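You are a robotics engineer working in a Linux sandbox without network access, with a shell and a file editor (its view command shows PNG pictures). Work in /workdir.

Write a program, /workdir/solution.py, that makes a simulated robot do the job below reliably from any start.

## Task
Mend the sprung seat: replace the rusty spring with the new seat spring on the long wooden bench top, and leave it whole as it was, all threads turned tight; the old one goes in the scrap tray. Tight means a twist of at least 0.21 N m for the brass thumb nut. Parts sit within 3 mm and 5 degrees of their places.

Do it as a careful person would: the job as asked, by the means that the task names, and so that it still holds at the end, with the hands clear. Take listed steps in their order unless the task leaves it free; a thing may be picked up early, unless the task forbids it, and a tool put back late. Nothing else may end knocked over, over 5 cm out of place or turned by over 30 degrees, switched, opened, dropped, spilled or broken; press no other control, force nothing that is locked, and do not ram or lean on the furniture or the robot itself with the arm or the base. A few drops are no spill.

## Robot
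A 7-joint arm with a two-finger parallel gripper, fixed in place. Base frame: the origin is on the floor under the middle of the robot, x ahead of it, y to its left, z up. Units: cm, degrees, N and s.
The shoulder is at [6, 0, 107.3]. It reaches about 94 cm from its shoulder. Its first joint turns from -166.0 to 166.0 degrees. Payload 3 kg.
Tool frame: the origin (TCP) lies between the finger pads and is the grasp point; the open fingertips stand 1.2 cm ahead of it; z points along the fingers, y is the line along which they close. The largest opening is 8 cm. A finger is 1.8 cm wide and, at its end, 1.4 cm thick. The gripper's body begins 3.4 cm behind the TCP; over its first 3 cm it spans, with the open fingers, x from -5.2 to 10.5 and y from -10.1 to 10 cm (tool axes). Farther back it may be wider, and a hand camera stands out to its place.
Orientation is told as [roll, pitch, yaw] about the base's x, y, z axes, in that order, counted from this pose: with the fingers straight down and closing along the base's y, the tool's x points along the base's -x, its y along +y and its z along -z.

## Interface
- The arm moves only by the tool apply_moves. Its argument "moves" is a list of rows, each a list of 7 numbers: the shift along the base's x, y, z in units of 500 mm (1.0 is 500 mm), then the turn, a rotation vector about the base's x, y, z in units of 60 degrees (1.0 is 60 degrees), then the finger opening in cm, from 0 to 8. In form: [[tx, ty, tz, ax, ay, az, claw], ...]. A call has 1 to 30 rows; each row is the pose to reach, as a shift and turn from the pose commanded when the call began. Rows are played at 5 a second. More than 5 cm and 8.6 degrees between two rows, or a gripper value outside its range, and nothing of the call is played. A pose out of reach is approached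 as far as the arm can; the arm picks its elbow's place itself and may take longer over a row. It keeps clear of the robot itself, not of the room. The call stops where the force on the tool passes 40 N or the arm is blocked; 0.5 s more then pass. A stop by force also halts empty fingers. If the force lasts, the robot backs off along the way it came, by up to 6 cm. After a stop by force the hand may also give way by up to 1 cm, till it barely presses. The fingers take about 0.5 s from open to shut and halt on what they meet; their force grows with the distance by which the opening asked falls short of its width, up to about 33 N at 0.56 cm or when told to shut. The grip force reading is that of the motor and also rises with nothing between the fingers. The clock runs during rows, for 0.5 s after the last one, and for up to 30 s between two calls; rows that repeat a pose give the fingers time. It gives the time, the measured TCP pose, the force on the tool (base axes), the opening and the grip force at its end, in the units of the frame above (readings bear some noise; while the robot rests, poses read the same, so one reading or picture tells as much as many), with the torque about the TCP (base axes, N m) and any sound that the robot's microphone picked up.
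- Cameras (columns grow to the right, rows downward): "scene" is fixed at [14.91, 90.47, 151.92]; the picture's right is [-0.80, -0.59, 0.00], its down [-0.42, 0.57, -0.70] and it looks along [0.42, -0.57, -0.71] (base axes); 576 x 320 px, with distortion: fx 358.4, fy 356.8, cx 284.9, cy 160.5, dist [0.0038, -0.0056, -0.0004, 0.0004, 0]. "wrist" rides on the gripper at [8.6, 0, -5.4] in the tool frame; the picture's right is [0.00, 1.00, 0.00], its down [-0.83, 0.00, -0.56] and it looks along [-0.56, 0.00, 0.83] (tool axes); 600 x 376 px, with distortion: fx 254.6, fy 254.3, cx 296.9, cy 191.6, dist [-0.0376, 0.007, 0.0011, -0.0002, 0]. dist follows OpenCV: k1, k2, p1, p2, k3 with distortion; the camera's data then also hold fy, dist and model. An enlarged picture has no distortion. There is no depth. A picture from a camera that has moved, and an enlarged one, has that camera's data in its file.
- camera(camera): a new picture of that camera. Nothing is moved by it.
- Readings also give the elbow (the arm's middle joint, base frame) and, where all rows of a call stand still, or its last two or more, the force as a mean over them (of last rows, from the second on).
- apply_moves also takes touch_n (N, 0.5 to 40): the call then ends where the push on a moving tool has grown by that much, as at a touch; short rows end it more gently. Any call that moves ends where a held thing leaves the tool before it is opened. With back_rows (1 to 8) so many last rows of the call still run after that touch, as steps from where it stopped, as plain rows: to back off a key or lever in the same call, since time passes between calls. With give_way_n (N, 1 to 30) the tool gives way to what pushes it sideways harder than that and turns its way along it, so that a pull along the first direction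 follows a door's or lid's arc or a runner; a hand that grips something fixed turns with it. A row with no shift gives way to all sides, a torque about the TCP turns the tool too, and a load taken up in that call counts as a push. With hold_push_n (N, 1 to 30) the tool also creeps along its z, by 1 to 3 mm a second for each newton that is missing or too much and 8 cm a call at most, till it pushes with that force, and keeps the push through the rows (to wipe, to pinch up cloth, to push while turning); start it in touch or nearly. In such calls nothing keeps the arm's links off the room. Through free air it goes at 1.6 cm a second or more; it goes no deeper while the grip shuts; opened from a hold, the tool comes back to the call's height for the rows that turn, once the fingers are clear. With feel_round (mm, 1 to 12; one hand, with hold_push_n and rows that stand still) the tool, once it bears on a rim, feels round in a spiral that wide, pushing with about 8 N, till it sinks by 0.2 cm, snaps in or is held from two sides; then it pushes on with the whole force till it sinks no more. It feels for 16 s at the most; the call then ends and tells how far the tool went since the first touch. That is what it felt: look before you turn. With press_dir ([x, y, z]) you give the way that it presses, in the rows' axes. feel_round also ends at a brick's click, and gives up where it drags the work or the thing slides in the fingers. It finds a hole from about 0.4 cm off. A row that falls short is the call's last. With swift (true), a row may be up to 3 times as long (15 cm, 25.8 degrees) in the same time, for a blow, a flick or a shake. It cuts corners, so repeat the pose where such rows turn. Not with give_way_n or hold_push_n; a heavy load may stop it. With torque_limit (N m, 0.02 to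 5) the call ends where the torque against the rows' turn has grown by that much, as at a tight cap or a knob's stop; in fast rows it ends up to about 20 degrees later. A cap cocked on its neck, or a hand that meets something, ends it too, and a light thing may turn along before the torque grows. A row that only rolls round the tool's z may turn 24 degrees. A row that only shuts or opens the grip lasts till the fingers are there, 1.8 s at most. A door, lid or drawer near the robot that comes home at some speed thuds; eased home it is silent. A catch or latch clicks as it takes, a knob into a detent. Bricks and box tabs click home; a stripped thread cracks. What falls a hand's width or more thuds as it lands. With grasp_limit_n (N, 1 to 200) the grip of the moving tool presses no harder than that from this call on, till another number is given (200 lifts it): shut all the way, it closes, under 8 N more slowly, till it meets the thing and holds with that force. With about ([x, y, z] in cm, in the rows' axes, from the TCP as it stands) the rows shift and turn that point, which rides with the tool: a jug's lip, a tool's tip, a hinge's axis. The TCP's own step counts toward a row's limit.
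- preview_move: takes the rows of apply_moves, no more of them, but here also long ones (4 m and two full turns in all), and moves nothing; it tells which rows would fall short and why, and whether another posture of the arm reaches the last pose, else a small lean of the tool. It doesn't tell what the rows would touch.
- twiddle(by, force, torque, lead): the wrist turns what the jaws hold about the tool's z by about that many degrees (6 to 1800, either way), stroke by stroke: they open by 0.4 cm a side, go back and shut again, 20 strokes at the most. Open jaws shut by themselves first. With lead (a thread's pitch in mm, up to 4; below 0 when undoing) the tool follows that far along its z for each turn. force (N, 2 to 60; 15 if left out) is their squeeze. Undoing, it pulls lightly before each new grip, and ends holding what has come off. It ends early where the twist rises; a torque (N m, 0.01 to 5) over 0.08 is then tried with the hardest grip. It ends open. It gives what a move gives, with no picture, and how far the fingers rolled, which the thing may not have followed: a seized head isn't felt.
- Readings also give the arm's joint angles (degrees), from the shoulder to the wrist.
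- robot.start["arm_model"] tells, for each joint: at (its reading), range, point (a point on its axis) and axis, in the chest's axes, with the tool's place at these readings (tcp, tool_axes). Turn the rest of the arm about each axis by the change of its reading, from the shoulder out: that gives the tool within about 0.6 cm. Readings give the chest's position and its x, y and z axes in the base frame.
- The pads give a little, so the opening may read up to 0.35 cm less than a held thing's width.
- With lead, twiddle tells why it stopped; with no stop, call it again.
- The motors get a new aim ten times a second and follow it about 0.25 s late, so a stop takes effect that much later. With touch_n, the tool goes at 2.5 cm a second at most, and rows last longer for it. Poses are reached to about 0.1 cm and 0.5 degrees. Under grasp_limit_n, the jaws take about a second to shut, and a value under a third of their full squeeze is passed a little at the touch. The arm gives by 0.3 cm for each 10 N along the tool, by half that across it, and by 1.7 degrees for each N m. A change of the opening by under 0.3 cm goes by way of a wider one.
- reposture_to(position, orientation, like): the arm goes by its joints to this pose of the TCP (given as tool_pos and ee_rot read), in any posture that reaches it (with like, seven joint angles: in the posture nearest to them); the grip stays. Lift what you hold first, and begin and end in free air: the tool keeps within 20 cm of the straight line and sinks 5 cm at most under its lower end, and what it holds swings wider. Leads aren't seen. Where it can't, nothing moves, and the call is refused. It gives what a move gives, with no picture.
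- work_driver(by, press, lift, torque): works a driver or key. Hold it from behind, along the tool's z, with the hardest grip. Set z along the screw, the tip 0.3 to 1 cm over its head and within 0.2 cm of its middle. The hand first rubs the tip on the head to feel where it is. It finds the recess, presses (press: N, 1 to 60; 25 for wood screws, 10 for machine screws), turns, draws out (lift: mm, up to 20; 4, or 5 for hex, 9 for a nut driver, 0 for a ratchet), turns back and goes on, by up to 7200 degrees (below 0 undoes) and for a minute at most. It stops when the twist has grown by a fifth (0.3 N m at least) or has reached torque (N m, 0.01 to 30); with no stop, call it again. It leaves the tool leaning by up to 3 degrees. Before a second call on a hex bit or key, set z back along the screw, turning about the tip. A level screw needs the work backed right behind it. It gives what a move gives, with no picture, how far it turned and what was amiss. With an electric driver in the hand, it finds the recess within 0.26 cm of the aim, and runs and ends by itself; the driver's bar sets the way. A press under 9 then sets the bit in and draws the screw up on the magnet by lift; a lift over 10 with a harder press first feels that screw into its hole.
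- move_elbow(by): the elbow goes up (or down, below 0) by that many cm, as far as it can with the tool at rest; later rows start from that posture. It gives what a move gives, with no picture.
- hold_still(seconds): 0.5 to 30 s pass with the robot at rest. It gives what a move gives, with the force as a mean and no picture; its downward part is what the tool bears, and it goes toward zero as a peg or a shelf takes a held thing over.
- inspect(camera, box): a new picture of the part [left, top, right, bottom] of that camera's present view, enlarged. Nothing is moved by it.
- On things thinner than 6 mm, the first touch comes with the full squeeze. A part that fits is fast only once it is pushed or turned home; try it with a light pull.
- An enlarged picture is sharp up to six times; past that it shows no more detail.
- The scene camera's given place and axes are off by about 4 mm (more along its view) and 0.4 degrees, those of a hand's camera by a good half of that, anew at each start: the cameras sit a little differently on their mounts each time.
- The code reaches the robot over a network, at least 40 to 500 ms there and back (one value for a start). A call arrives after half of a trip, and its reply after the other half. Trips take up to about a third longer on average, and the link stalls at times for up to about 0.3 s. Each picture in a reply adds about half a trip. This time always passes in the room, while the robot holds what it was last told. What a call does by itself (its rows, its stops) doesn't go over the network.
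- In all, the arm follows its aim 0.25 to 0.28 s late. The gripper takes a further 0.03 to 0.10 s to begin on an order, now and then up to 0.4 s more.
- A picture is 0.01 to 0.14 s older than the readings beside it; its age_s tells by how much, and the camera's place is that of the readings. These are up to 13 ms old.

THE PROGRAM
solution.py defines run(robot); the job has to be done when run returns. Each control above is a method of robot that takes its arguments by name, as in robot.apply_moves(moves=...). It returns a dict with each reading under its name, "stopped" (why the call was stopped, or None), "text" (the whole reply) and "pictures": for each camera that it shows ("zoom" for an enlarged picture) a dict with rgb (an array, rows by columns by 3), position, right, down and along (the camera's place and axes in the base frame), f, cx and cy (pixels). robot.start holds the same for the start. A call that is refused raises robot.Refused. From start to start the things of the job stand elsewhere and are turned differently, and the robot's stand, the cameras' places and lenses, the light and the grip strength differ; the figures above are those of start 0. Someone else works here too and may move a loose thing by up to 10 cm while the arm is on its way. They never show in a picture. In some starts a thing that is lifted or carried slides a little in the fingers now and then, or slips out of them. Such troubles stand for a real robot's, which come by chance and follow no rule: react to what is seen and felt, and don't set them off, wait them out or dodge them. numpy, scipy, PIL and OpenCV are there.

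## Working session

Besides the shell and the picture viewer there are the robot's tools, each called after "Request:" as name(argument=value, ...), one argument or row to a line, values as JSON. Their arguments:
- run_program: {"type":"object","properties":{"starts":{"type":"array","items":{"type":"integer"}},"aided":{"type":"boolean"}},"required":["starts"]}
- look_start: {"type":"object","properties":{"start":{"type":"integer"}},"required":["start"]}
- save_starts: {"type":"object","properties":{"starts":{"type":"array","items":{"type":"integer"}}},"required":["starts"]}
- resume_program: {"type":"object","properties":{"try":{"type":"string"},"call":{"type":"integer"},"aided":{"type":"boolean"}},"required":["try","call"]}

Start 0 reads:
clock: 0.0
tool_pos: [15.56, 48.88, 106.13]
ee_rot: [0.0, 0.0, 0.0]
force: [1.1, -0.1, 0.1]
ft_torque: [-0.01, 0.01, 0.01]
opening: 8.0
grasp_force: 0.1
joint angles: [78.0, -7.7, 0.9, 129.1, 0.1, 58.7, 78.8]
elbow: [6.47, 3.84, 139.75]
chest position: [-0.02, -0.01, 107.3]
chest axes: [[1.0, 0.0004, 0.0], [-0.0004, 1.0, 0.0], [0.0, 0.0, 1.0]]
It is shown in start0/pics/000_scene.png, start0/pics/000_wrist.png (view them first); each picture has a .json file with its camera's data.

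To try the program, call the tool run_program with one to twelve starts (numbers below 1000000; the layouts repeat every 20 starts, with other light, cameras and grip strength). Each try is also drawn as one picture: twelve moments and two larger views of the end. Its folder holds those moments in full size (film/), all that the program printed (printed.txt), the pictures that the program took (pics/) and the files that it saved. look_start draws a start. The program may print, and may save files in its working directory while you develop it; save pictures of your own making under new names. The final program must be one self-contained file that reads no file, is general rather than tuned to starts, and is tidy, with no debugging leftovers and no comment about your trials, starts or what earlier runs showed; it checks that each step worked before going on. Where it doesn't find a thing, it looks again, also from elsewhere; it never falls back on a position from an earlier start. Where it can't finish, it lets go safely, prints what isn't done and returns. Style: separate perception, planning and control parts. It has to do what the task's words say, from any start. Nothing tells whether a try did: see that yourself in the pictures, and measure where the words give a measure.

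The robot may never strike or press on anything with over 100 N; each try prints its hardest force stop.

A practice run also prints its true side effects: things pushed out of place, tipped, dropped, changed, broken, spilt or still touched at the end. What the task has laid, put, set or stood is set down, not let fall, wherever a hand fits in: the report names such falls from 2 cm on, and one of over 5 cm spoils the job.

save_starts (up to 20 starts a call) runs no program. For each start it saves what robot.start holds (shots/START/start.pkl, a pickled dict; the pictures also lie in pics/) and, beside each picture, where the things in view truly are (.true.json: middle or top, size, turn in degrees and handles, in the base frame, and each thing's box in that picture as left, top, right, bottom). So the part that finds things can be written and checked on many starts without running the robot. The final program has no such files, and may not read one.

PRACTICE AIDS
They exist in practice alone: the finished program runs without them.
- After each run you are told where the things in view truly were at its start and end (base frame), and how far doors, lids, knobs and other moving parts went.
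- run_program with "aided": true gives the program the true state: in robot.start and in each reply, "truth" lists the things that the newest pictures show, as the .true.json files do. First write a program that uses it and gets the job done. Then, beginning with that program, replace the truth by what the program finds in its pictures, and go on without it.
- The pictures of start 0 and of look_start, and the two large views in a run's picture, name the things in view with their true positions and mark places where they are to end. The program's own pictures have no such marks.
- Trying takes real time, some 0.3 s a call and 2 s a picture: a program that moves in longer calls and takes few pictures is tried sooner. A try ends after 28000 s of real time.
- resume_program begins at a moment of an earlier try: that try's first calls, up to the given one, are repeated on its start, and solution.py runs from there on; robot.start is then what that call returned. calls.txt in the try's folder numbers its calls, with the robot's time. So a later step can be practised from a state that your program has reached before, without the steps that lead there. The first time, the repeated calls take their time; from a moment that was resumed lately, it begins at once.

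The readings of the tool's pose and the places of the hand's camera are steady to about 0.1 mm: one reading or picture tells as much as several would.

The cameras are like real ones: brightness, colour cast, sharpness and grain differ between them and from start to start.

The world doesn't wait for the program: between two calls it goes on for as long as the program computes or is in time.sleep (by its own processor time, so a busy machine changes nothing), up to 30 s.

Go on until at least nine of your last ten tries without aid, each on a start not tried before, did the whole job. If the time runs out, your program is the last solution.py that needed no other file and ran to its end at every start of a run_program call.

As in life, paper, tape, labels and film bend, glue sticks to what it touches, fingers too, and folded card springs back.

View /workdir/start0/pics/000_scene.png

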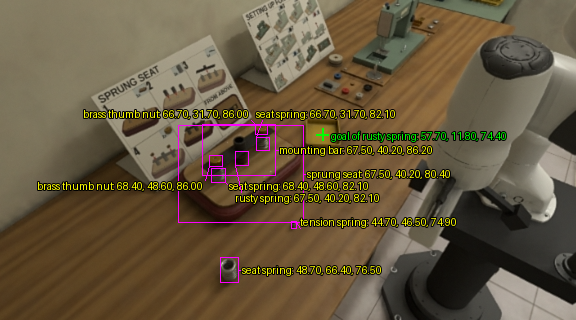

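View /workdir/start0/pics/000_wrist.png

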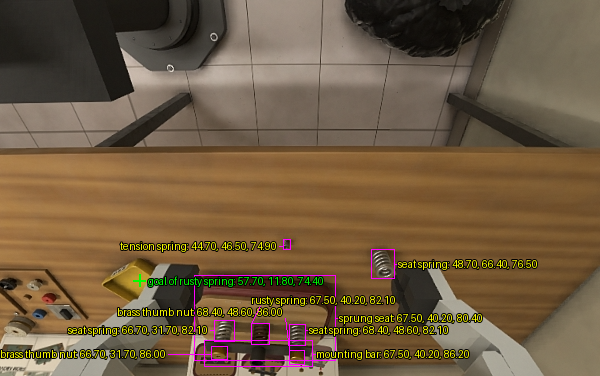

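```bash
cd /workdir; ls -laR . | head -50; cat start0/pics/*.json; nproc; python3 -V
```

```text
.:
total 16
drwxr-xr-x  4 agent agent 4096 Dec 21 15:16 .
drwxr-xr-x 22 root  root  4096 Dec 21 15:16 ..
drwxr-xr-x  2 agent agent 4096 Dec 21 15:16 pics
drwxr-xr-x  3 agent agent 4096 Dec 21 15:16 start0

./pics:
total 8
drwxr-xr-x 2 agent agent 4096 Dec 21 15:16 .
drwxr-xr-x 4 agent agent 4096 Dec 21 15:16 ..

./start0:
total 12
drwxr-xr-x 3 agent agent 4096 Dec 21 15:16 .
drwxr-xr-x 4 agent agent 4096 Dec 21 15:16 ..
drwxr-xr-x 2 agent agent 4096 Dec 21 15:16 pics

./start0/pics:
total 548
drwxr-xr-x 2 agent agent   4096 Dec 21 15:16 .
drwxr-xr-x 3 agent agent   4096 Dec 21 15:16 ..
-rw-r--r-- 1 agent agent    274 Jan  1  1970 000_scene.json
-rw-r--r-- 1 agent agent 256107 Jan  1  1970 000_scene.png
-rw-r--r-- 1 agent agent    271 Jan  1  1970 000_wrist.json
-rw-r--r-- 1 agent agent 286187 Jan  1  1970 000_wrist.png
{"position": [14.91, 90.47, 151.92], "right": [-0.804, -0.5946, 0.0], "down": [-0.4222, 0.571, -0.7041], "along": [0.4186, -0.5661, -0.7101], "f": 358.4, "cx": 284.9, "cy": 160.5, "fy": 356.8, "dist": [0.0038, -0.0056, -0.0004, 0.0004, 0], "model": "radial", "age_s": 0.028}{"position": [6.96, 48.94, 111.52], "right": [-0.0028, 1.0, -0.0002], "down": [0.8275, 0.0024, 0.5615], "along": [0.5615, 0.0015, -0.8275], "f": 254.6, "cx": 296.9, "cy": 191.6, "fy": 254.3, "dist": [-0.0376, 0.007, 0.0011, -0.0002, 0], "model": "radial", "age_s": 0.039}2
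Python 3.13.15
```

Request:
save_starts(
  starts=[0,1,2,3,4,5,6,7,8,9,10,11,12,13,14,15,16,17,18,19],
)

```text
shots/0: start.pkl, pics/000_scene.true.json, pics/000_wrist.true.json
shots/1: start.pkl, pics/000_scene.true.json, pics/000_wrist.true.json
shots/2: start.pkl, pics/000_scene.true.json, pics/000_wrist.true.json
shots/3: start.pkl, pics/000_scene.true.json, pics/000_wrist.true.json
shots/4: start.pkl, pics/000_scene.true.json, pics/000_wrist.true.json
shots/5: start.pkl, pics/000_scene.true.json, pics/000_wrist.true.json
shots/6: start.pkl, pics/000_scene.true.json, pics/000_wrist.true.json
shots/7: start.pkl, pics/000_scene.true.json, pics/000_wrist.true.json
shots/8: start.pkl, pics/000_scene.true.json, pics/000_wrist.true.json
shots/9: start.pkl, pics/000_scene.true.json, pics/000_wrist.true.json
shots/10: start.pkl, pics/000_scene.true.json, pics/000_wrist.true.json
shots/11: start.pkl, pics/000_scene.true.json, pics/000_wrist.true.json
shots/12: start.pkl, pics/000_scene.true.json, pics/000_wrist.true.json
shots/13: start.pkl, pics/000_scene.true.json, pics/000_wrist.true.json
shots/14: start.pkl, pics/000_scene.true.json, pics/000_wrist.true.json
shots/15: start.pkl, pics/000_scene.true.json, pics/000_wrist.true.json
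shots/16: start.pkl, pics/000_scene.true.json, pics/000_wrist.true.json
shots/17: start.pkl, pics/000_scene.true.json, pics/000_wrist.true.json
shots/18: start.pkl, pics/000_scene.true.json, pics/000_wrist.true.json
shots/19: start.pkl, pics/000_scene.true.json, pics/000_wrist.true.json
```

Request:
look_start(
  start=1,
)

```text
clock: 0.0
tool_pos: [46.64, 13.37, 103.52]
ee_rot: [0.0, 0.0, 0.0]
force: [-0.6, 0.2, -0.1]
ft_torque: [0.02, -0.04, 0.02]
opening: 8.02
grasp_force: 0.0
joint angles: [17.2, -18.2, 1.0, 143.8, 0.4, 54.4, 17.9]
elbow: [3.97, -0.6, 139.91]
chest position: [-0.0, -0.0, 107.3]
chest axes: [[1.0, 0.0, 0.0], [0.0, 1.0, 0.0], [0.0, 0.0, 1.0]]
pictures: runs/002_start1/pics/000_scene.png, runs/002_start1/pics/000_wrist.png
```

```bash
cd /workdir; cat shots/0/pics/000_scene.true.json; echo; cat shots/0/pics/000_wrist.true.json; python3 -c "
import pickle
d=pickle.load(open('shots/0/start.pkl','rb'))
for k,v in d.items():
    if k!='pictures': print(k,':',v)
for k,v in d['pictures'].items(): print(k,{a:(b if a!='rgb' else b.shape) for a,b in v.items()})
"; ls shots/0/pics
```

```text
{"time_s": 0.0, "things": [{"name": "sprung seat", "centre": [67.5, 40.2, 80.4], "size": [33.0, 23.0, 12.7], "yaw": -96.0, "tilt": 0, "foot_top_z": [74.0, 86.7], "box": [178, 125, 303, 222]}, {"name": "seat spring", "centre": [68.4, 48.6, 82.1], "size": [3.7, 3.7, 5.0], "yaw": -96.0, "tilt": 0, "foot_top_z": [79.6, 84.6], "box": [211, 168, 225, 182]}, {"name": "seat spring", "centre": [48.7, 66.4, 76.5], "size": [3.7, 3.7, 5.0], "yaw": 142.0, "tilt": 0, "foot_top_z": [74.0, 79.0], "box": [220, 257, 238, 282]}, {"name": "seat spring", "centre": [66.7, 31.7, 82.1], "size": [3.7, 3.7, 5.0], "yaw": -96.0, "tilt": 0, "foot_top_z": [79.6, 84.6], "box": [256, 137, 269, 150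]}, {"name": "mounting bar", "centre": [67.5, 40.2, 86.2], "size": [23.6, 4.4, 3.2], "yaw": -96.0, "tilt": 0, "foot_top_z": [84.6, 87.8], "box": [202, 124, 275, 175]}, {"name": "brass thumb nut", "centre": [68.4, 48.6, 86.0], "size": [3.2, 3.2, 1.8], "yaw": -96.0, "tilt": 0, "foot_top_z": [85.1, 86.9], "box": [209, 155, 222, 166]}, {"name": "brass thumb nut", "centre": [66.7, 31.7, 86.0], "size": [3.2, 3.2, 1.8], "yaw": -96.0, "tilt": 0, "foot_top_z": [85.1, 86.9], "box": [255, 124, 267, 134]}, {"name": "rusty spring", "centre": [67.5, 40.2, 82.1], "size": [3.7, 3.7, 5.0], "yaw": -96.0, "tilt": 0, "foot_top_z": [79.6, 84.6], "box": [235, 151, 248, 165]}, {"name": "scrap tray", "top": [57.7, 11.8, 74.4], "size": [12.4, 10.4], "yaw": -57.0}, {"name": "tension spring", "centre": [44.7, 46.5, 74.9], "size": [1.4, 1.4, 1.8], "yaw": -103.0, "tilt": 0, "foot_top_z": [74.0, 75.8], "box": [291, 221, 296, 228]}]}
{"time_s": 0.0, "things": [{"name": "sprung seat", "centre": [67.5, 40.2, 80.4], "size": [33.0, 23.0, 12.7], "yaw": -96.0, "tilt": 0, "foot_top_z": [74.0, 86.7], "box": [194, 275, 335, 360]}, {"name": "seat spring", "centre": [68.4, 48.6, 82.1], "size": [3.7, 3.7, 5.0], "yaw": -96.0, "tilt": 0, "foot_top_z": [79.6, 84.6], "box": [289, 324, 305, 345]}, {"name": "seat spring", "centre": [48.7, 66.4, 76.5], "size": [3.7, 3.7, 5.0], "yaw": 142.0, "tilt": 0, "foot_top_z": [74.0, 79.0], "box": [371, 249, 394, 278]}, {"name": "seat spring", "centre": [66.7, 31.7, 82.1], "size": [3.7, 3.7, 5.0], "yaw": -96.0, "tilt": 0, "foot_top_z": [79.6, 84.6], "box": [214, 320, 234, 341]}, {"name": "mounting bar", "centre": [67.5, 40.2, 86.2], "size": [23.6, 4.4, 3.2], "yaw": -96.0, "tilt": 0, "foot_top_z": [84.6, 87.8], "box": [204, 340, 312, 366]}, {"name": "brass thumb nut", "centre": [68.4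, 48.6, 86.0], "size": [3.2, 3.2, 1.8], "yaw": -96.0, "tilt": 0, "foot_top_z": [85.1, 86.9], "box": [289, 350, 304, 364]}, {"name": "brass thumb nut", "centre": [66.7, 31.7, 86.0], "size": [3.2, 3.2, 1.8], "yaw": -96.0, "tilt": 0, "foot_top_z": [85.1, 86.9], "box": [211, 346, 227, 359]}, {"name": "rusty spring", "centre": [67.5, 40.2, 82.1], "size": [3.7, 3.7, 5.0], "yaw": -96.0, "tilt": 0, "foot_top_z": [79.6, 84.6], "box": [251, 323, 269, 344]}, {"name": "scrap tray", "top": [57.7, 11.8, 74.4], "size": [12.4, 10.4], "yaw": -57.0}, {"name": "tension spring", "centre": [44.7, 46.5, 74.9], "size": [1.4, 1.4, 1.8], "yaw": -103.0, "tilt": 0, "foot_top_z": [74.0, 75.8], "box": [283, 239, 290, 249]}]}stopped : None
text : clock: 0.0
tool_pos: [15.56, 48.88, 106.13]
ee_rot: [0.0, 0.0, 0.0]
force: [1.1, -0.1, 0.1]
ft_torque: [-0.01, 0.01, 0.01]
opening: 8.0
grasp_force: 0.1
joint angles: [78.0, -7.7, 0.9, 129.1, 0.1, 58.7, 78.8]
elbow: [6.47, 3.84, 139.75]
chest position: [-0.02, -0.01, 107.3]
chest axes: [[1.0, 0.0004, 0.0], [-0.0004, 1.0, 0.0], [0.0, 0.0, 1.0]]
clock : 0.0
tool_pos : [15.56, 48.88, 106.13]
ee_rot : [0.0, 0.0, 0.0]
force : [1.1, -0.1, 0.1]
ft_torque : [-0.01, 0.01, 0.01]
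opening : 8.0
grasp_force : 0.1
joint angles : [78.0, -7.7, 0.9, 129.1, 0.1, 58.7, 78.8]
elbow : [6.47, 3.84, 139.75]
chest position : [-0.02, -0.01, 107.3]
chest axes : [[1.0, 0.0004, 0.0], [-0.0004, 1.0, 0.0], [0.0, 0.0, 1.0]]
arm_model : {'at': [78.01, -7.75, 0.88, 129.08, 0.13, 58.66, 78.79], 'range': [[-164.0, 164.0], [-99.0, 99.0], [-164.0, 164.0], [6.0, 174.0], [-164.0, 164.0], [-33.0, 179.0], [-209.0, 119.0]], 'point': [[6.0, 0.0, 0.0], [6.0, 0.0, 0.0], [5.12, -4.17, 31.31], [6.69, 3.86, 32.42], [13.87, 40.24, 19.5], [13.87, 40.24, 19.5], [15.57, 48.88, 8.8]], 'axis': [[0.0, 0.0, 1.0], [-0.9782, 0.2077, 0.0], [-0.028, -0.1319, 0.9909], [-0.9812, 0.1928, -0.0021], [0.1657, 0.8379, -0.5201], [-0.981, 0.194, -0.0001], [0.0001, 0.0, -1.0]], 'slides': [False, False, False, False, False, False, False], 'tcp': [15.57, 48.87, -1.2], 'tool_axes': [[-1.0, -0.0005, -0.0001], [-0.0005, 1.0, 0.0], [0.0001, 0.0, -1.0]]}
scene {'position': array([ 14.91,  90.47, 151.92]), 'right': array([-0.804 , -0.5946,  0.    ]), 'down': array([-0.4222,  0.571 , -0.7041]), 'along': array([ 0.4186, -0.5661, -0.7101]), 'f': 358.4, 'cx': 284.9, 'cy': 160.5, 'fy': 356.8, 'dist': array([ 0.0038, -0.0056, -0.0004,  0.0004,  0.    ]), 'model': 'radial', 'age_s': 0.028, 'rgb': (320, 576, 3)}
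wrist {'position': array([  6.96,  48.94, 111.52]), 'right': array([-2.8e-03,  1.0e+00, -2.0e-04]), 'down': array([0.8275, 0.0024, 0.5615]), 'along': array([ 0.5615,  0.0015, -0.8275]), 'f': 254.6, 'cx': 296.9, 'cy': 191.6, 'fy': 254.3, 'dist': array([-0.0376,  0.007 ,  0.0011, -0.0002,  0.    ]), 'model': 'radial', 'age_s': 0.039, 'rgb': (376, 600, 3)}
000_scene.json
000_scene.png
000_scene.true.json
000_wrist.json
000_wrist.png
000_wrist.true.json
```

```bash
cd /workdir; mkdir -p tmp; python3 -c "
from PIL import Image
for cam in ['scene','wrist']:
  for h in range(2):
    ims=[Image.open(f'shots/{i}/pics/000_{cam}.png') for i in range(h*10,h*10+10)]
    w,hh=ims[0].size
    M=Image.new('RGB',(w*3,hh*4))
    for i,im in enumerate(ims): M.paste(im,((i%3)*w,(i//3)*hh))
    M.save(f'tmp/m_{cam}{h}.png')
"
```

```text
(no output)
```

View /workdir/tmp/m_scene0.png

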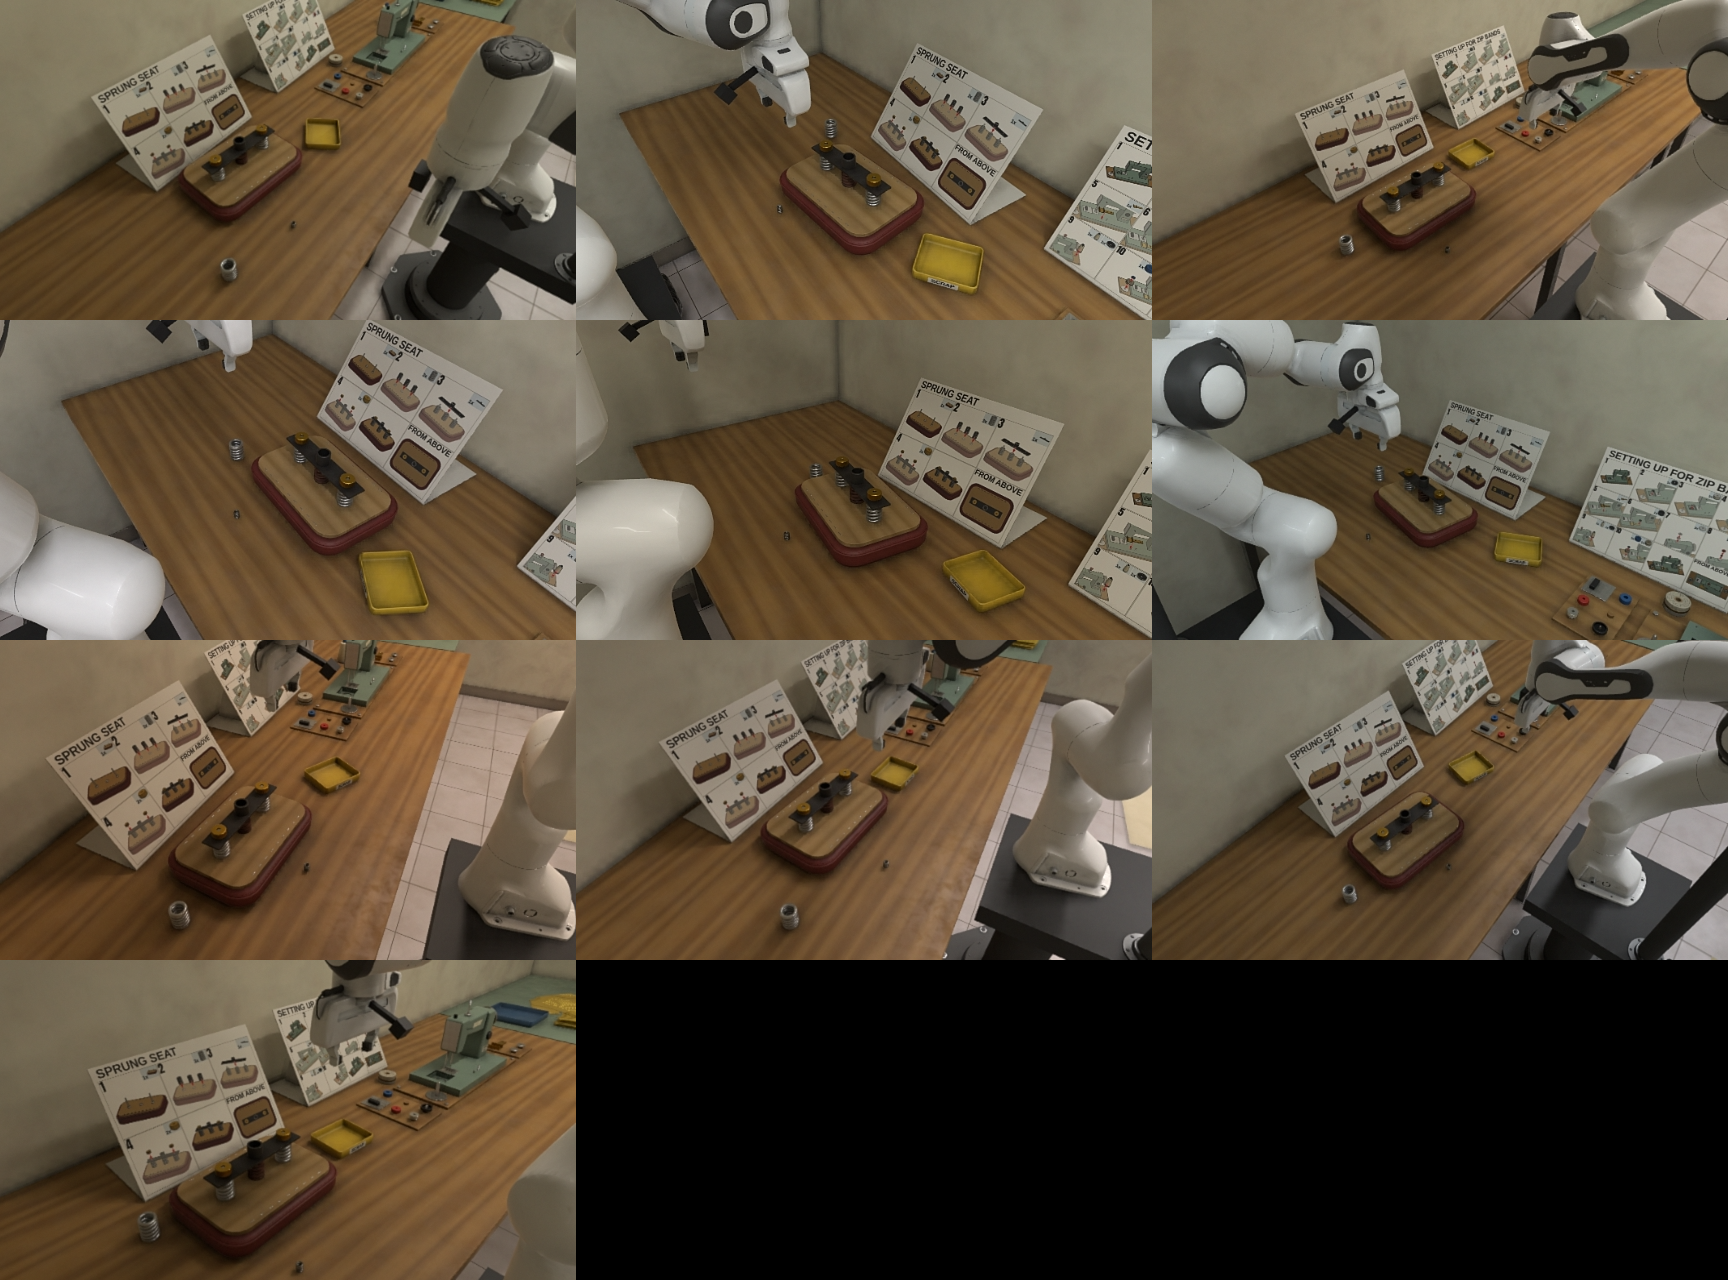

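View /workdir/tmp/m_scene1.png

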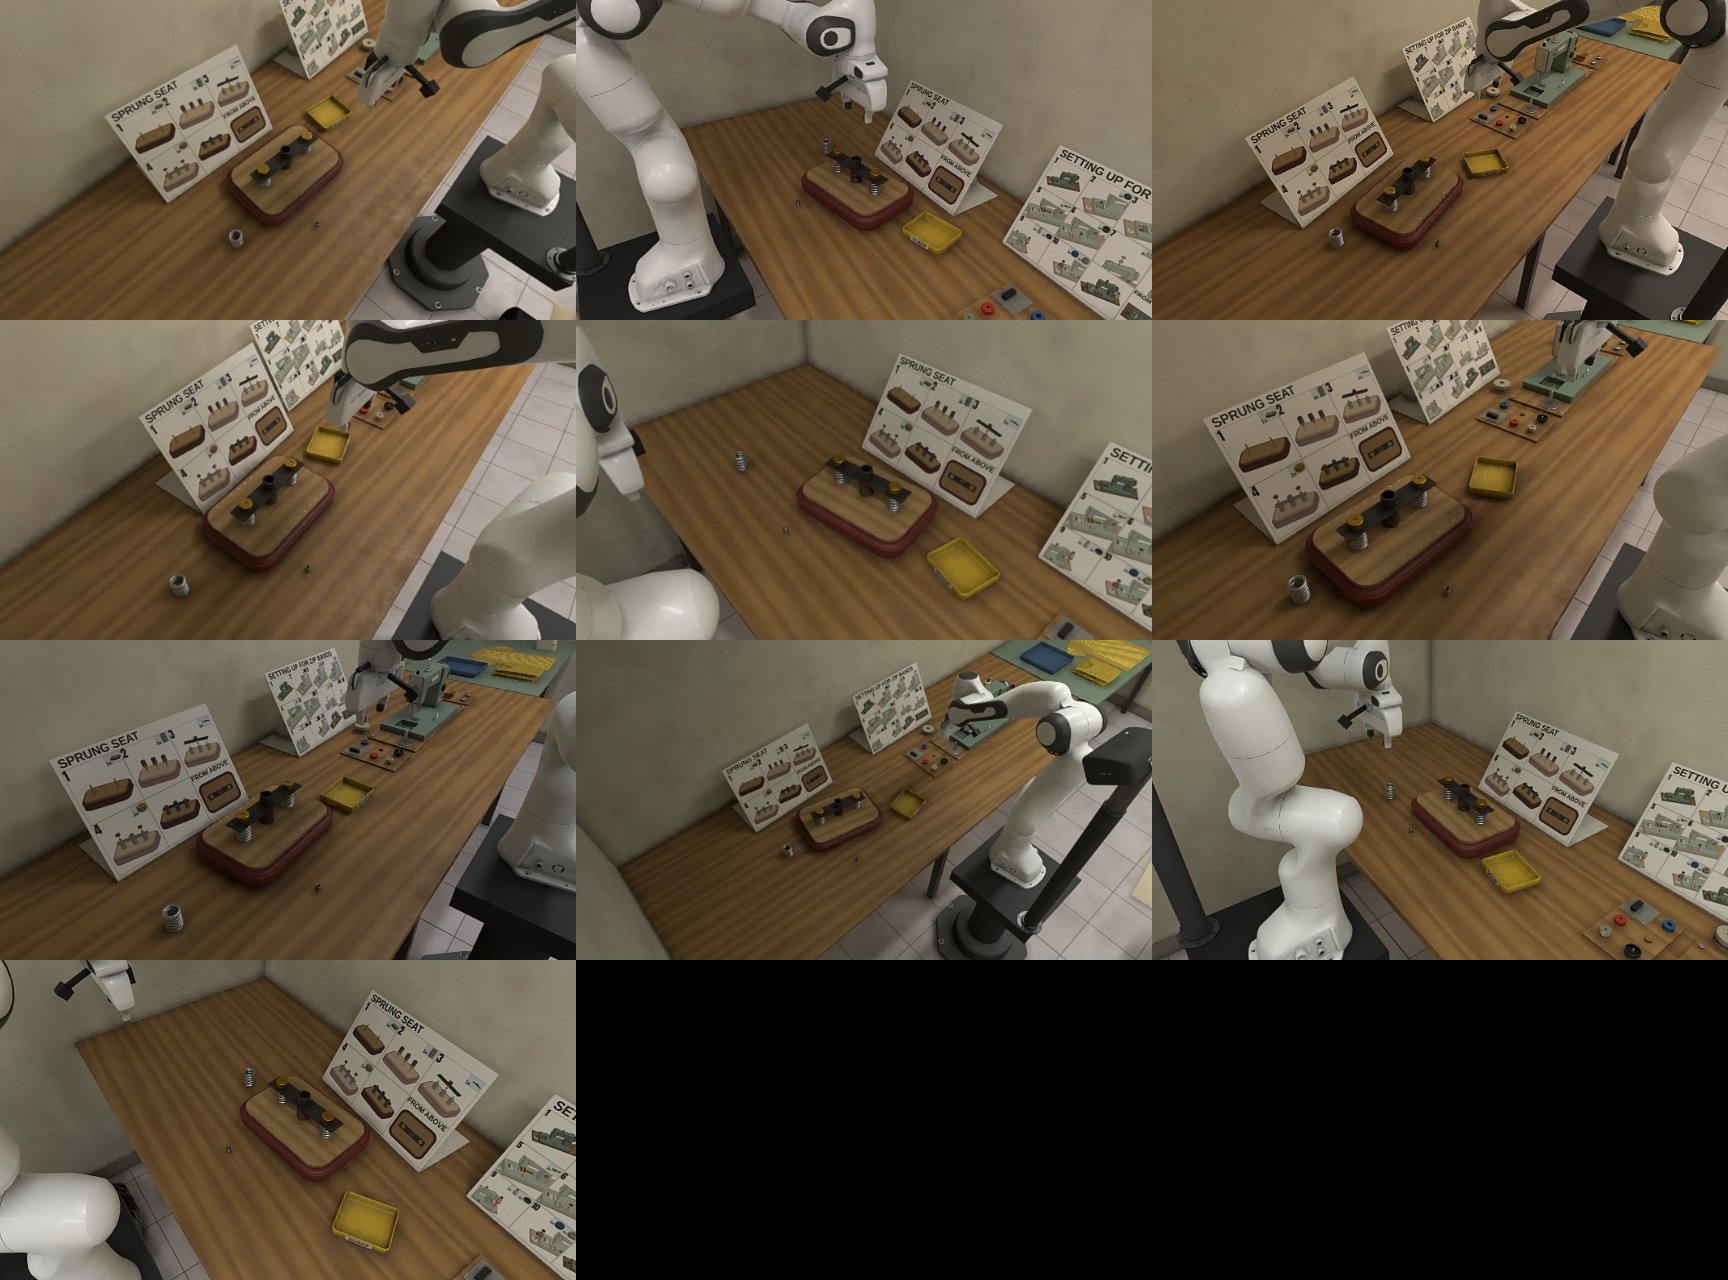

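```bash
cd /workdir; python3 -c "
import json,pickle
for i in range(20):
    t=json.load(open(f'shots/{i}/pics/000_scene.true.json'))['things']
    d=pickle.load(open(f'shots/{i}/start.pkl','rb'))
    s=''
    for x in t:
        if x['name'] in('sprung seat','scrap tray','tension spring') or (x['name']=='seat spring' and x['centre'][2]<x['foot_top_z'][0]+3 and x['foot_top_z'][0]<[y for y in t if y['name']=='sprung seat'][0]['foot_top_z'][0]+1):
            s+=f\"{x['name'][:6]} {x.get('centre',x.get('top'))} {x['yaw']:.0f} | \"
    print(i,s,d['tool_pos'],d['ee_rot'],d['chest position'][2], d['pictures']['wrist']['f'],d['pictures']['scene']['f'])
print(set((x['name'],tuple(x['size'])) for i in range(20) for x in json.load(open(f'shots/{i}/pics/000_scene.true.json'))['things']))
"
```

```text
0 sprung [67.5, 40.2, 80.4] -96 | seat s [48.7, 66.4, 76.5] 142 | scrap  [57.7, 11.8, 74.4] -57 | tensio [44.7, 46.5, 74.9] -103 |  [15.56, 48.88, 106.13] [0.0, 0.0, 0.0] 107.3 254.6 358.4
1 sprung [60.4, 9.4, 80.4] -86 | seat s [72.8, 35.8, 76.5] 115 | scrap  [64.7, -19.3, 74.4] -58 | tensio [44.7, 16.5, 74.9] -103 |  [46.64, 13.37, 103.52] [0.0, 0.0, 0.0] 107.3 254.6 412.2
2 sprung [63.2, 11.1, 80.4] -93 | seat s [64.3, 36.3, 76.5] 111 | scrap  [69.7, -20.3, 74.4] -95 | scrap  [69.7, -20.3, 75.2] -95 |  [41.86, -17.37, 104.71] [0.0, 0.0, 0.0] 107.3 254.6 427.6
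3 sprung [59.5, 15.5, 80.4] -93 | seat s [50.6, 39.5, 76.5] 180 | scrap  [55.3, -11.8, 74.4] -122 | tensio [39.7, 21.5, 74.9] -103 |  [41.99, 26.98, 112.08] [0.0, 0.0, 0.0] 107.31 254.6 426.1
4 sprung [57.4, 23.8, 80.4] -98 | seat s [58.4, 45.6, 76.5] -7 | scrap  [65.5, -8.8, 74.4] -101 | tensio [39.7, 26.5, 74.9] -103 |  [30.08, 47.22, 112.24] [0.0, 0.0, 0.0] 107.3 254.6 427.6
5 sprung [60.6, 13.1, 80.4] -102 | seat s [65.8, 40.9, 76.5] 119 | scrap  [65.0, -20.5, 74.4] -61 | tensio [39.7, 16.5, 74.9] -103 |  [39.4, 11.52, 109.01] [0.0, 0.0, 0.0] 107.3 254.6 427.6
6 sprung [61.1, 10.9, 80.4] -94 | seat s [62.2, 34.8, 76.5] 56 | scrap  [51.7, -23.8, 74.4] -120 | tensio [44.7, 11.5, 74.9] -103 | scrap  [51.7, -23.8, 75.2] -120 |  [55.55, 0.77, 110.18] [0.0, 0.0, 0.0] 107.3 254.6 393.1
7 sprung [60.3, 15.7, 80.4] -96 | seat s [51.1, 45.3, 76.5] -18 | scrap  [53.1, -13.2, 74.4] -95 | tensio [39.7, 21.5, 74.9] -103 |  [41.42, 19.87, 111.1] [0.0, 0.0, 0.0] 107.31 254.6 363.3
8 sprung [56.0, 26.3, 80.4] -98 | seat s [55.9, 51.4, 76.5] -152 | scrap  [58.0, -12.1, 74.4] -108 | scrap  [58.0, -12.1, 75.2] -108 |  [37.17, -9.97, 108.39] [0.0, 0.0, 0.0] 107.3 254.6 427.6
9 sprung [60.1, 3.6, 80.4] -87 | seat s [65.8, 26.2, 76.5] -147 | scrap  [60.6, -26.3, 74.4] -94 | scrap  [60.6, -26.3, 75.2] -94 | tensio [39.7, 11.5, 74.9] -103 |  [48.29, -10.71, 107.16] [0.0, 0.0, 0.1] 107.31 254.6 427.6
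10 sprung [57.4, 44.6, 80.4] -95 | seat s [53.1, 69.8, 76.5] 59 | scrap  [62.8, 15.6, 74.4] -101 | tensio [39.7, 51.5, 74.9] -103 | scrap  [62.8, 15.6, 75.2] -101 |  [41.85, 28.42, 107.74] [0.0, 0.0, 0.0] 107.32 254.6 324.9
11 sprung [57.5, 6.2, 80.4] -79 | seat s [62.4, 35.4, 76.5] -92 | scrap  [65.0, -21.5, 74.4] -77 | tensio [39.7, 11.5, 74.9] -103 | scrap  [65.0, -21.5, 75.2] -77 |  [51.87, -3.8, 108.88] [0.0, 0.0, 0.0] 107.31 254.6 427.6
12 sprung [61.5, 29.7, 80.4] -83 | seat s [66.4, 54.0, 76.5] 155 | scrap  [54.4, -0.6, 74.4] -126 | scrap  [54.4, -0.6, 75.2] -126 |  [55.01, 1.12, 104.39] [0.0, 0.0, 0.0] 107.29 254.6 427.6
13 sprung [57.4, 3.3, 80.4] -91 | seat s [60.0, 33.1, 76.5] -6 | scrap  [59.0, -27.5, 74.4] -73 | tensio [39.7, 11.5, 74.9] -103 | scrap  [59.0, -27.5, 75.2] -73 |  [43.23, -9.1, 106.85] [0.0, 0.0, 0.0] 107.3 254.6 384.7
14 sprung [65.3, 19.7, 80.4] -79 | seat s [49.5, 56.2, 76.5] 150 | scrap  [68.1, -9.6, 74.4] -100 | tensio [44.7, 26.5, 74.9] -103 |  [17.78, 33.91, 102.38] [0.0, 0.0, 0.0] 107.3 254.6 427.6
15 sprung [57.6, 17.4, 80.4] -97 | seat s [62.0, 39.2, 76.5] -87 | scrap  [50.3, -13.5, 74.4] -66 | scrap  [50.3, -13.5, 75.2] -66 |  [37.24, -21.38, 106.59] [0.0, 0.0, 0.0] 107.33 254.6 427.6
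16 sprung [60.3, 34.8, 80.4] -89 | seat s [57.0, 67.2, 76.5] 50 | scrap  [53.8, 6.6, 74.4] -91 | scrap  [53.8, 6.6, 75.2] -91 | tensio [39.7, 41.5, 74.9] -103 |  [47.28, 10.95, 104.07] [0.0, 0.0, 0.0] 107.28 254.6 388.7
17 sprung [64.3, 39.1, 80.4] -102 | seat s [65.1, 65.1, 76.5] -145 | scrap  [51.0, 11.1, 74.4] -79 | scrap  [51.0, 11.1, 75.2] -79 |  [50.57, -13.02, 102.44] [0.0, 0.0, 0.0] 107.3 254.6 427.6
18 sprung [60.7, 15.7, 80.4] -94 | seat s [50.6, 43.4, 76.5] -76 | scrap  [55.5, -10.7, 74.4] -103 | tensio [44.7, 21.5, 74.9] -103 |  [39.49, 28.2, 104.8] [0.0, 0.0, 0.0] 107.31 254.6 427.6
19 sprung [65.4, 11.1, 80.4] -84 | seat s [63.6, 36.0, 76.5] 18 | scrap  [59.7, -20.1, 74.4] -59 | tensio [44.7, 16.5, 74.9] -103 |  [35.23, 43.51, 108.35] [0.0, 0.0, 0.0] 107.3 254.6 390.9
{('sprung seat', (33.0, 23.0, 12.7)), ('bay cover plate', (6.6, 6.6, 1.5)), ('rusty spring', (3.7, 3.7, 5.0)), ('scrap tray', (13.0, 11.0, 2.5)), ('parts block', (13.5, 21.0, 1.6)), ('brass thumb nut', (3.2, 3.2, 1.8)), ('bobbin case', (3.4, 3.4, 1.3)), ('large bobbin', (2.6, 2.6, 1.1)), ('reel collar', (2.8, 2.8, 1.3)), ('tension nut', (2.8, 2.8, 1.6)), ('seat spring', (3.7, 3.7, 5.0)), ('tension spring', (1.4, 1.4, 1.8)), ('leaflet', (42.0, 19.3, 26.5)), ('scrap tray', (12.4, 10.4)), ('mounting bar', (23.6, 4.4, 3.2))}
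```

View /workdir/tmp/m_wrist0.png

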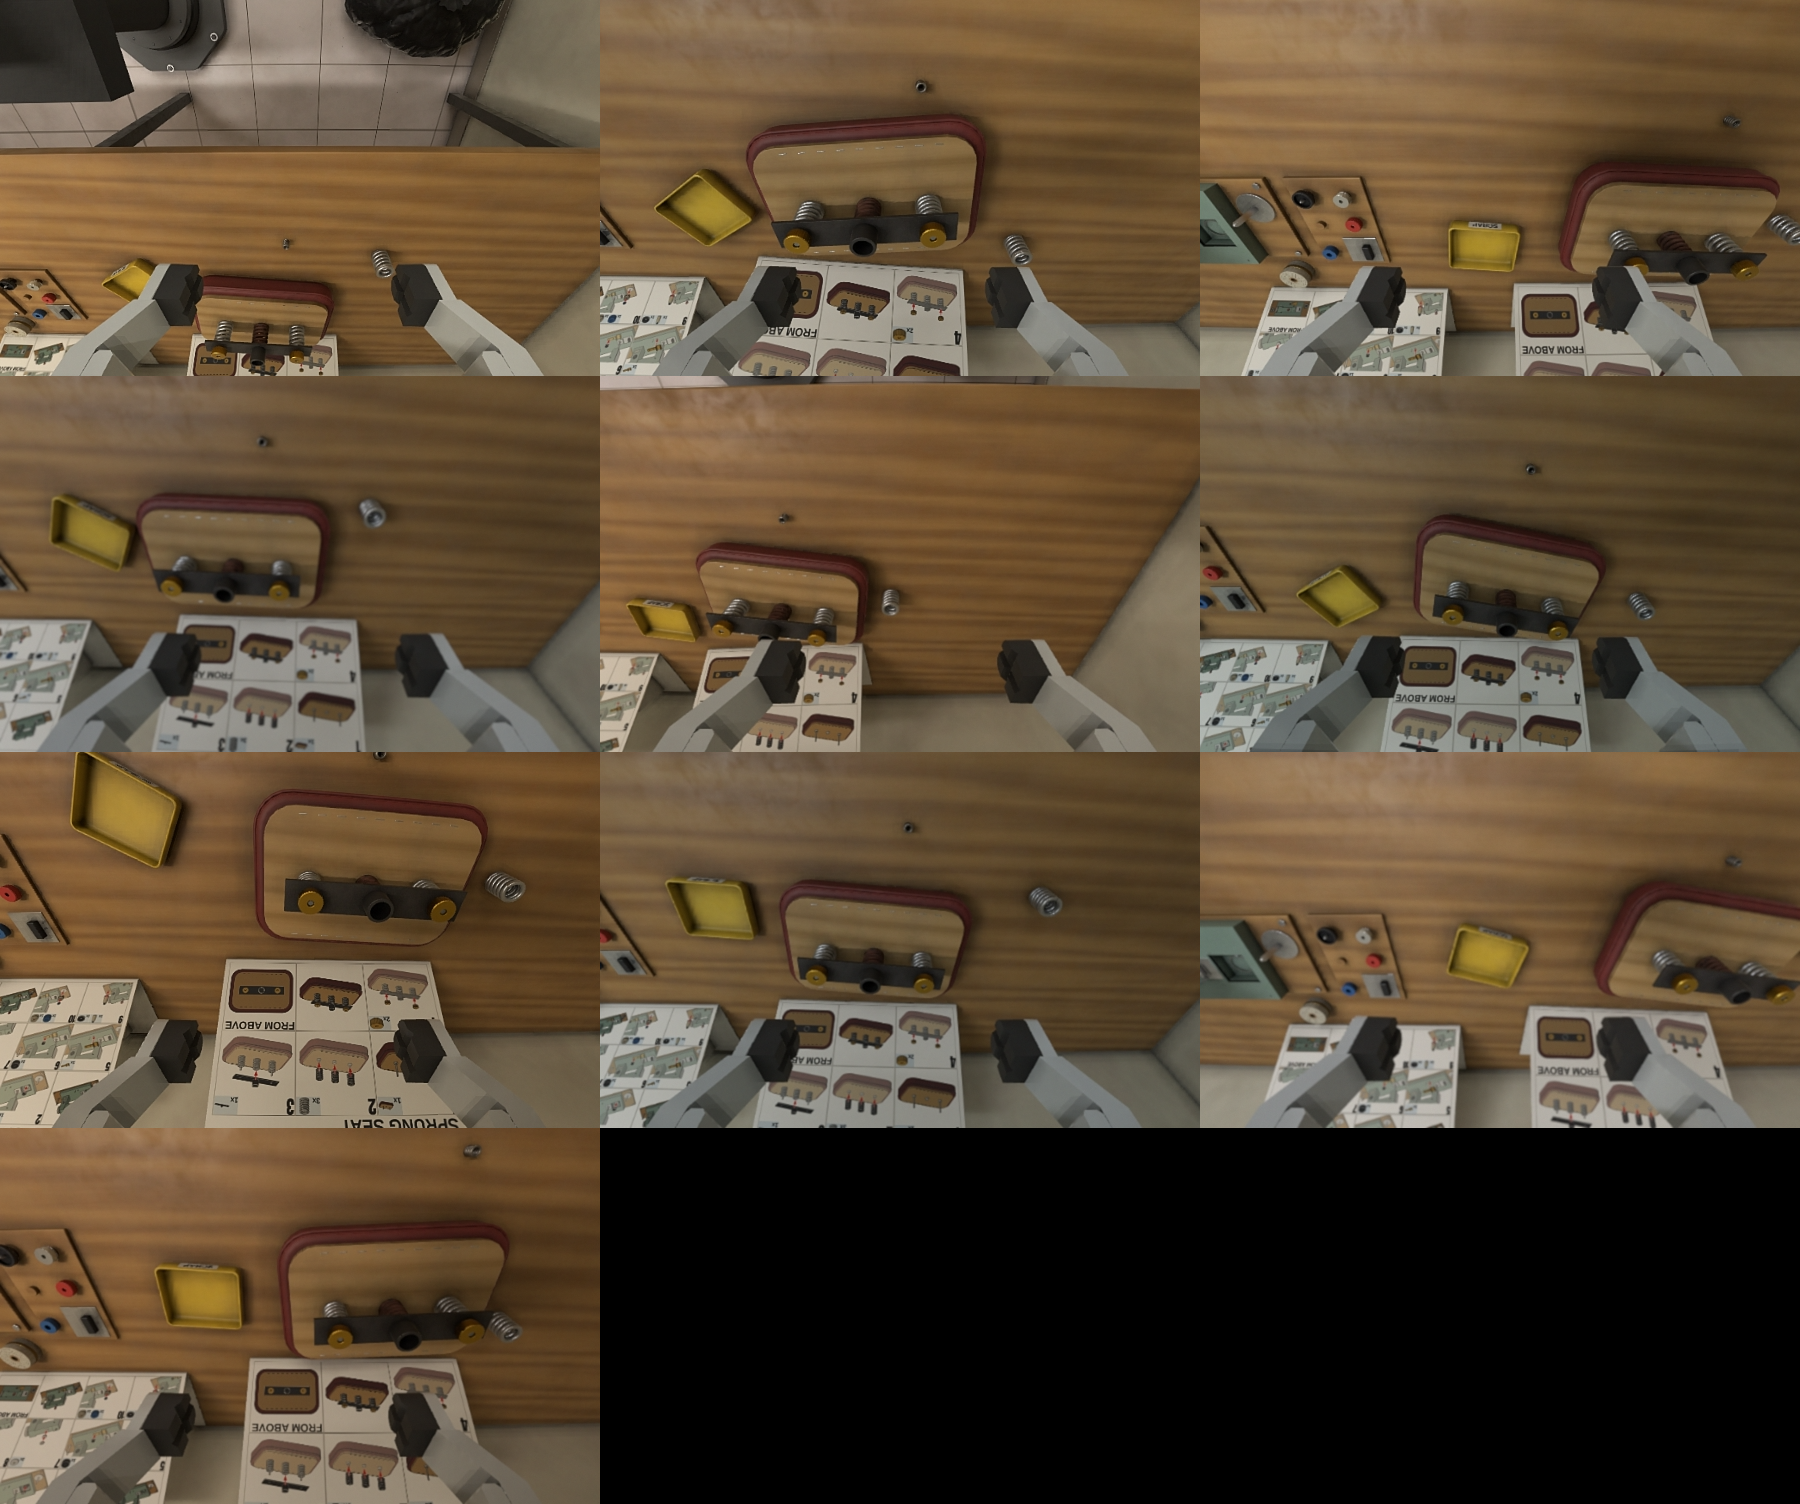

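```bash
cd /workdir; cat > dev.py <<'EOF'
import numpy as np, cv2, pickle, time
from scipy.spatial.transform import Rotation as Rot
R0=np.diag([-1.,1.,-1.])
def rot_of(rpy): return Rot.from_euler('xyz',rpy,degrees=True).as_matrix()@R0
class Arm:
    def __init__(s,robot):
        s.r=robot; s.last=robot.start; s.sync(); s.claw=min(8,s.last['opening']); s.n=0
    def sync(s):
        s.p=np.array(s.last['tool_pos'],float); s.R=rot_of(s.last['ee_rot'])
    def log(s,tag):
        l=s.last
        print(tag,'t',l['clock'],'p',l['tool_pos'],'rot',l['ee_rot'],'F',l['force'],'T',l['ft_torque'],'op',l['opening'],'gf',l['grasp_force'],'stop',l['stopped'])
    def go(s,p=None,rpy=None,claw=None,step=4.5,astep=8,hold=0,tag='go',**kw):
        p=s.p if p is None else np.array(p,float)
        R=s.R if rpy is None else rot_of(rpy)
        if claw is not None: s.claw=claw
        d=p-s.p; rv=Rot.from_matrix(R@s.R.T).as_rotvec(degrees=True)
        n=max(1,int(np.ceil(max(np.linalg.norm(d)/step,np.linalg.norm(rv)/astep))))
        if n+hold>30:
            s.go(s.p+d/2,Rot.from_matrix(Rot.from_rotvec(rv/2,degrees=True).as_matrix()@s.R@R0).as_euler('xyz',degrees=True),None,step,astep,0,tag,**kw)
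            if s.last['stopped']: return s.last
            return s.go(p,Rot.from_matrix(R@R0).as_euler('xyz',degrees=True),None,step,astep,hold,tag,**kw)
        rows=[[*(d*k/n/50),*(rv*k/n/60),s.claw] for k in list(range(1,n+1))+[n]*hold]
        s.last=s.r.apply_moves(moves=[[float(v) for v in r] for r in rows],**kw)
        if s.last['stopped']: s.sync()
        else: s.p=p; s.R=R
        s.log(tag)
        return s.last
    def save(s,pic,name):
        cv2.imwrite(name+'.png',pic['rgb'][:,:,::-1]); pickle.dump(pic,open(name+'.pkl','wb'))
    def zoom(s,cam,P,half,name):
        pic=s.r.camera(camera=cam)['pictures'][cam]
        v=np.array(P)-pic['position']; z=v@pic['along']
        u=pic['cx']+pic['f']*(v@pic['right'])/z; w=pic['cy']+pic['f']*(v@pic['down'])/z; h=half*pic['f']/z
        H,W=pic['rgb'].shape[:2]
        box=[int(max(0,u-h)),int(max(0,w-h*.63)),int(min(W,u+h)),int(min(H,w+h*.63))]
        r=s.r.inspect(camera=cam,box=box); s.save(r['pictures']['zoom'],name); return r
def find(tr,name): return [t for t in tr if t['name']==name]
EOF
cat dev.py > solution.py; cat >> solution.py <<'EOF'
def run(robot):
    a=Arm(robot); tr=robot.start['truth']
    print(tr)
    c=np.array(find(tr,'rusty spring')[0]['centre'])
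    r=a.go([c[0]-8,c[1],100],[0,0,0],8)
    print(r['text']); print(r.keys(), r['pictures'].keys())
    r=a.zoom('wrist',c+[0,0,2],14,'z_seat'); print(r['text']); print({k:(v if k!='rgb' else v.shape) for k,v in r['pictures']['zoom'].items()})
    a.go([c[0]-8,c[1],105],[0,-30,0],8)
    a.zoom('wrist',c+[26,0,4],24,'z_card')
    a.go([c[0]-6,c[1]+8.5,92],[0,0,0],8)
    a.zoom('wrist',c+[0,8.5,2],6,'z_nut')
    a.go([c[0]-6,c[1],92],[0,0,0],8)
    a.zoom('wrist',c+[0,0,2],7,'z_mid')
    a.go([c[0]-8,c[1]+4,88],[0,-25,0],8)
    a.zoom('wrist',c+[0,4,2],9,'z_side')
EOF
```

```text
(no output)
```

Request:
run_program(
  starts=[1],
  aided=true,
)

```text
start 1: the program ran to its end; ended at 7 s after 15 calls; force stops 0; side effects: none; picture: runs/003_start1/film.png
truly, at the start (base frame, cm): sprung seat middle [60.4, 9.4, 80.4], turned -86.0 degrees; seat spring middle [59.8, 17.9, 82.1], turned -86.0 degrees; seat spring middle [72.8, 35.8, 76.5], turned 115.0 degrees; seat spring middle [61.0, 1.0, 82.1], turned -86.0 degrees; mounting bar middle [60.4, 9.4, 86.2], turned -86.0 degrees; brass thumb nut middle [59.8, 17.9, 86.0], turned -86.0 degrees; brass thumb nut middle [61.0, 1.0, 86.0], turned -86.0 degrees; rusty spring middle [60.4, 9.4, 82.1], turned -86.0 degrees; scrap tray top [64.7, -19.3, 74.4], turned -58.0 degrees; tension spring middle [44.7, 16.5, 74.9], turned -103.0 degrees
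truly, at the end (base frame, cm): sprung seat middle [60.4, 9.4, 80.4], turned -86.0 degrees; seat spring middle [59.8, 17.9, 82.1], turned -86.0 degrees; seat spring middle [72.8, 35.8, 76.5], turned 115.0 degrees; seat spring middle [61.0, 1.0, 82.1], turned -86.0 degrees; mounting bar middle [60.4, 9.4, 86.2], turned -86.0 degrees; brass thumb nut middle [59.8, 17.9, 86.0], turned -86.0 degrees; brass thumb nut middle [61.0, 1.0, 86.0], turned -86.0 degrees; rusty spring middle [60.4, 9.4, 82.1], turned -86.0 degrees; scrap tray top [64.7, -19.3, 74.4], turned -58.0 degrees; tension spring middle [44.7, 16.5, 74.9], turned -103.0 degrees; leaflet middle [88.8, 5.5, 87.3], turned -95.0 degrees; scrap tray middle [64.7, -19.3, 75.2], turned -58.0 degrees
 'tilt': 0, 'foot_top_z': [74.0, 79.0]}, {'name': 'seat spring', 'centre': [61.0, 1.0, 82.1], 'size': [3.7, 3.7, 5.0], 'yaw': -86.0, 'tilt': 0, 'foot_top_z': [79.6, 84.6]}, {'name': 'mounting bar', 'centre': [60.4, 9.4, 86.2], 'size': [23.6, 4.4, 3.2], 'yaw': -86.0, 'tilt': 0, 'foot_top_z': [84.6, 87.8]}, {'name': 'brass thumb nut', 'centre': [59.8, 17.9, 86.0], 'size': [3.2, 3.2, 1.8], 'yaw': -86.0, 'tilt': 0, 'foot_top_z': [85.1, 86.9]}, {'name': 'brass thumb nut', 'centre': [61.0, 1.0, 86.0], 'size': [3.2, 3.2, 1.8], 'yaw': -86.0, 'tilt': 0, 'foot_top_z': [85.1, 86.9]}, {'name': 'rusty spring', 'centre': [60.4, 9.4, 82.1], 'size': [3.7, 3.7, 5.0], 'yaw': -86.0, 'tilt': 0, 'foot_top_z': [79.6, 84.6]}, {'name': 'scrap tray', 'top': [64.7, -19.3, 74.4], 'size': [12.4, 10.4], 'yaw': -58.0}, {'name': 'tension spring', 'centre': [44.7, 16.5, 74.9], 'size': [1.4, 1.4, 1.8], 'yaw': -103.0, 'tilt': 0, 'foot_top_z': [74.0, 75.8]}]
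go t 1.0 p [52.27, 9.39, 99.89] rot [0.1, 0.2, 0.0] F [0.7, 0.3, 0.1] T [0.0, 0.0, 0.0] op 8.02 gf 0.1 stop None
clock: 1.0
tool_pos: [52.27, 9.39, 99.89]
ee_rot: [0.1, 0.2, 0.0]
force: [0.7, 0.3, 0.1]
ft_torque: [0.0, 0.0, 0.0]
opening: 8.02
grasp_force: 0.1
joint angles: [14.3, -7.3, -2.8, 138.5, -0.4, 49.0, 11.7]
elbow: [10.06, 0.45, 139.63]
joints allow a turn about the tool's z of: [110.0, -220.0]
chest position: [-0.0, -0.01, 107.3]
chest axes: [[1.0, 0.0, -0.0001], [0.0, 1.0, 0.0001], [0.0001, -0.0001, 1.0]]
dict_keys(['stopped', 'text', 'clock', 'tool_pos', 'ee_rot', 'force', 'ft_torque', 'opening', 'grasp_force', 'joint angles', 'elbow', "joints allow a turn about the tool's z of", 'chest position', 'chest axes', 'truth', 'pictures']) dict_keys([])
2.22 times; it has an f, cx and cy of its own
{'position': array([ 43.69,   9.51, 105.33]), 'right': array([-5.0e-04,  1.0e+00, -1.2e-03]), 'down': array([0.8284, 0.0011, 0.5602]), 'along': array([ 5.602e-01, -7.000e-04, -8.284e-01]), 'f': 565.6, 'cx': 303.0, 'cy': 147.9, 'age_s': 0.036, 'rgb': (377, 600, 3)}
go t 2.5 p [52.42, 9.33, 104.91] rot [-0.2, -29.9, 0.0] F [0.5, -0.4, -0.5] T [0.0, 0.01, -0.01] op 8.02 gf 0.1 stop None
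go t 4.1 p [54.31, 17.76, 92.16] rot [0.0, 0.2, -0.2] F [-0.1, -0.6, 0.4] T [0.0, 0.03, 0.0] op 8.02 gf 0.0 stop None
go t 5.3 p [54.32, 9.34, 91.97] rot [0.2, 0.0, -0.1] F [0.0, 0.6, -0.4] T [0.04, -0.03, -0.01] op 8.02 gf 0.1 stop None
go t 7.1 p [52.51, 13.48, 88.1] rot [0.0, -25.1, -0.2] F [-0.8, 0.2, -0.5] T [-0.01, -0.04, 0.02] op 8.02 gf 0.1 stop None
```

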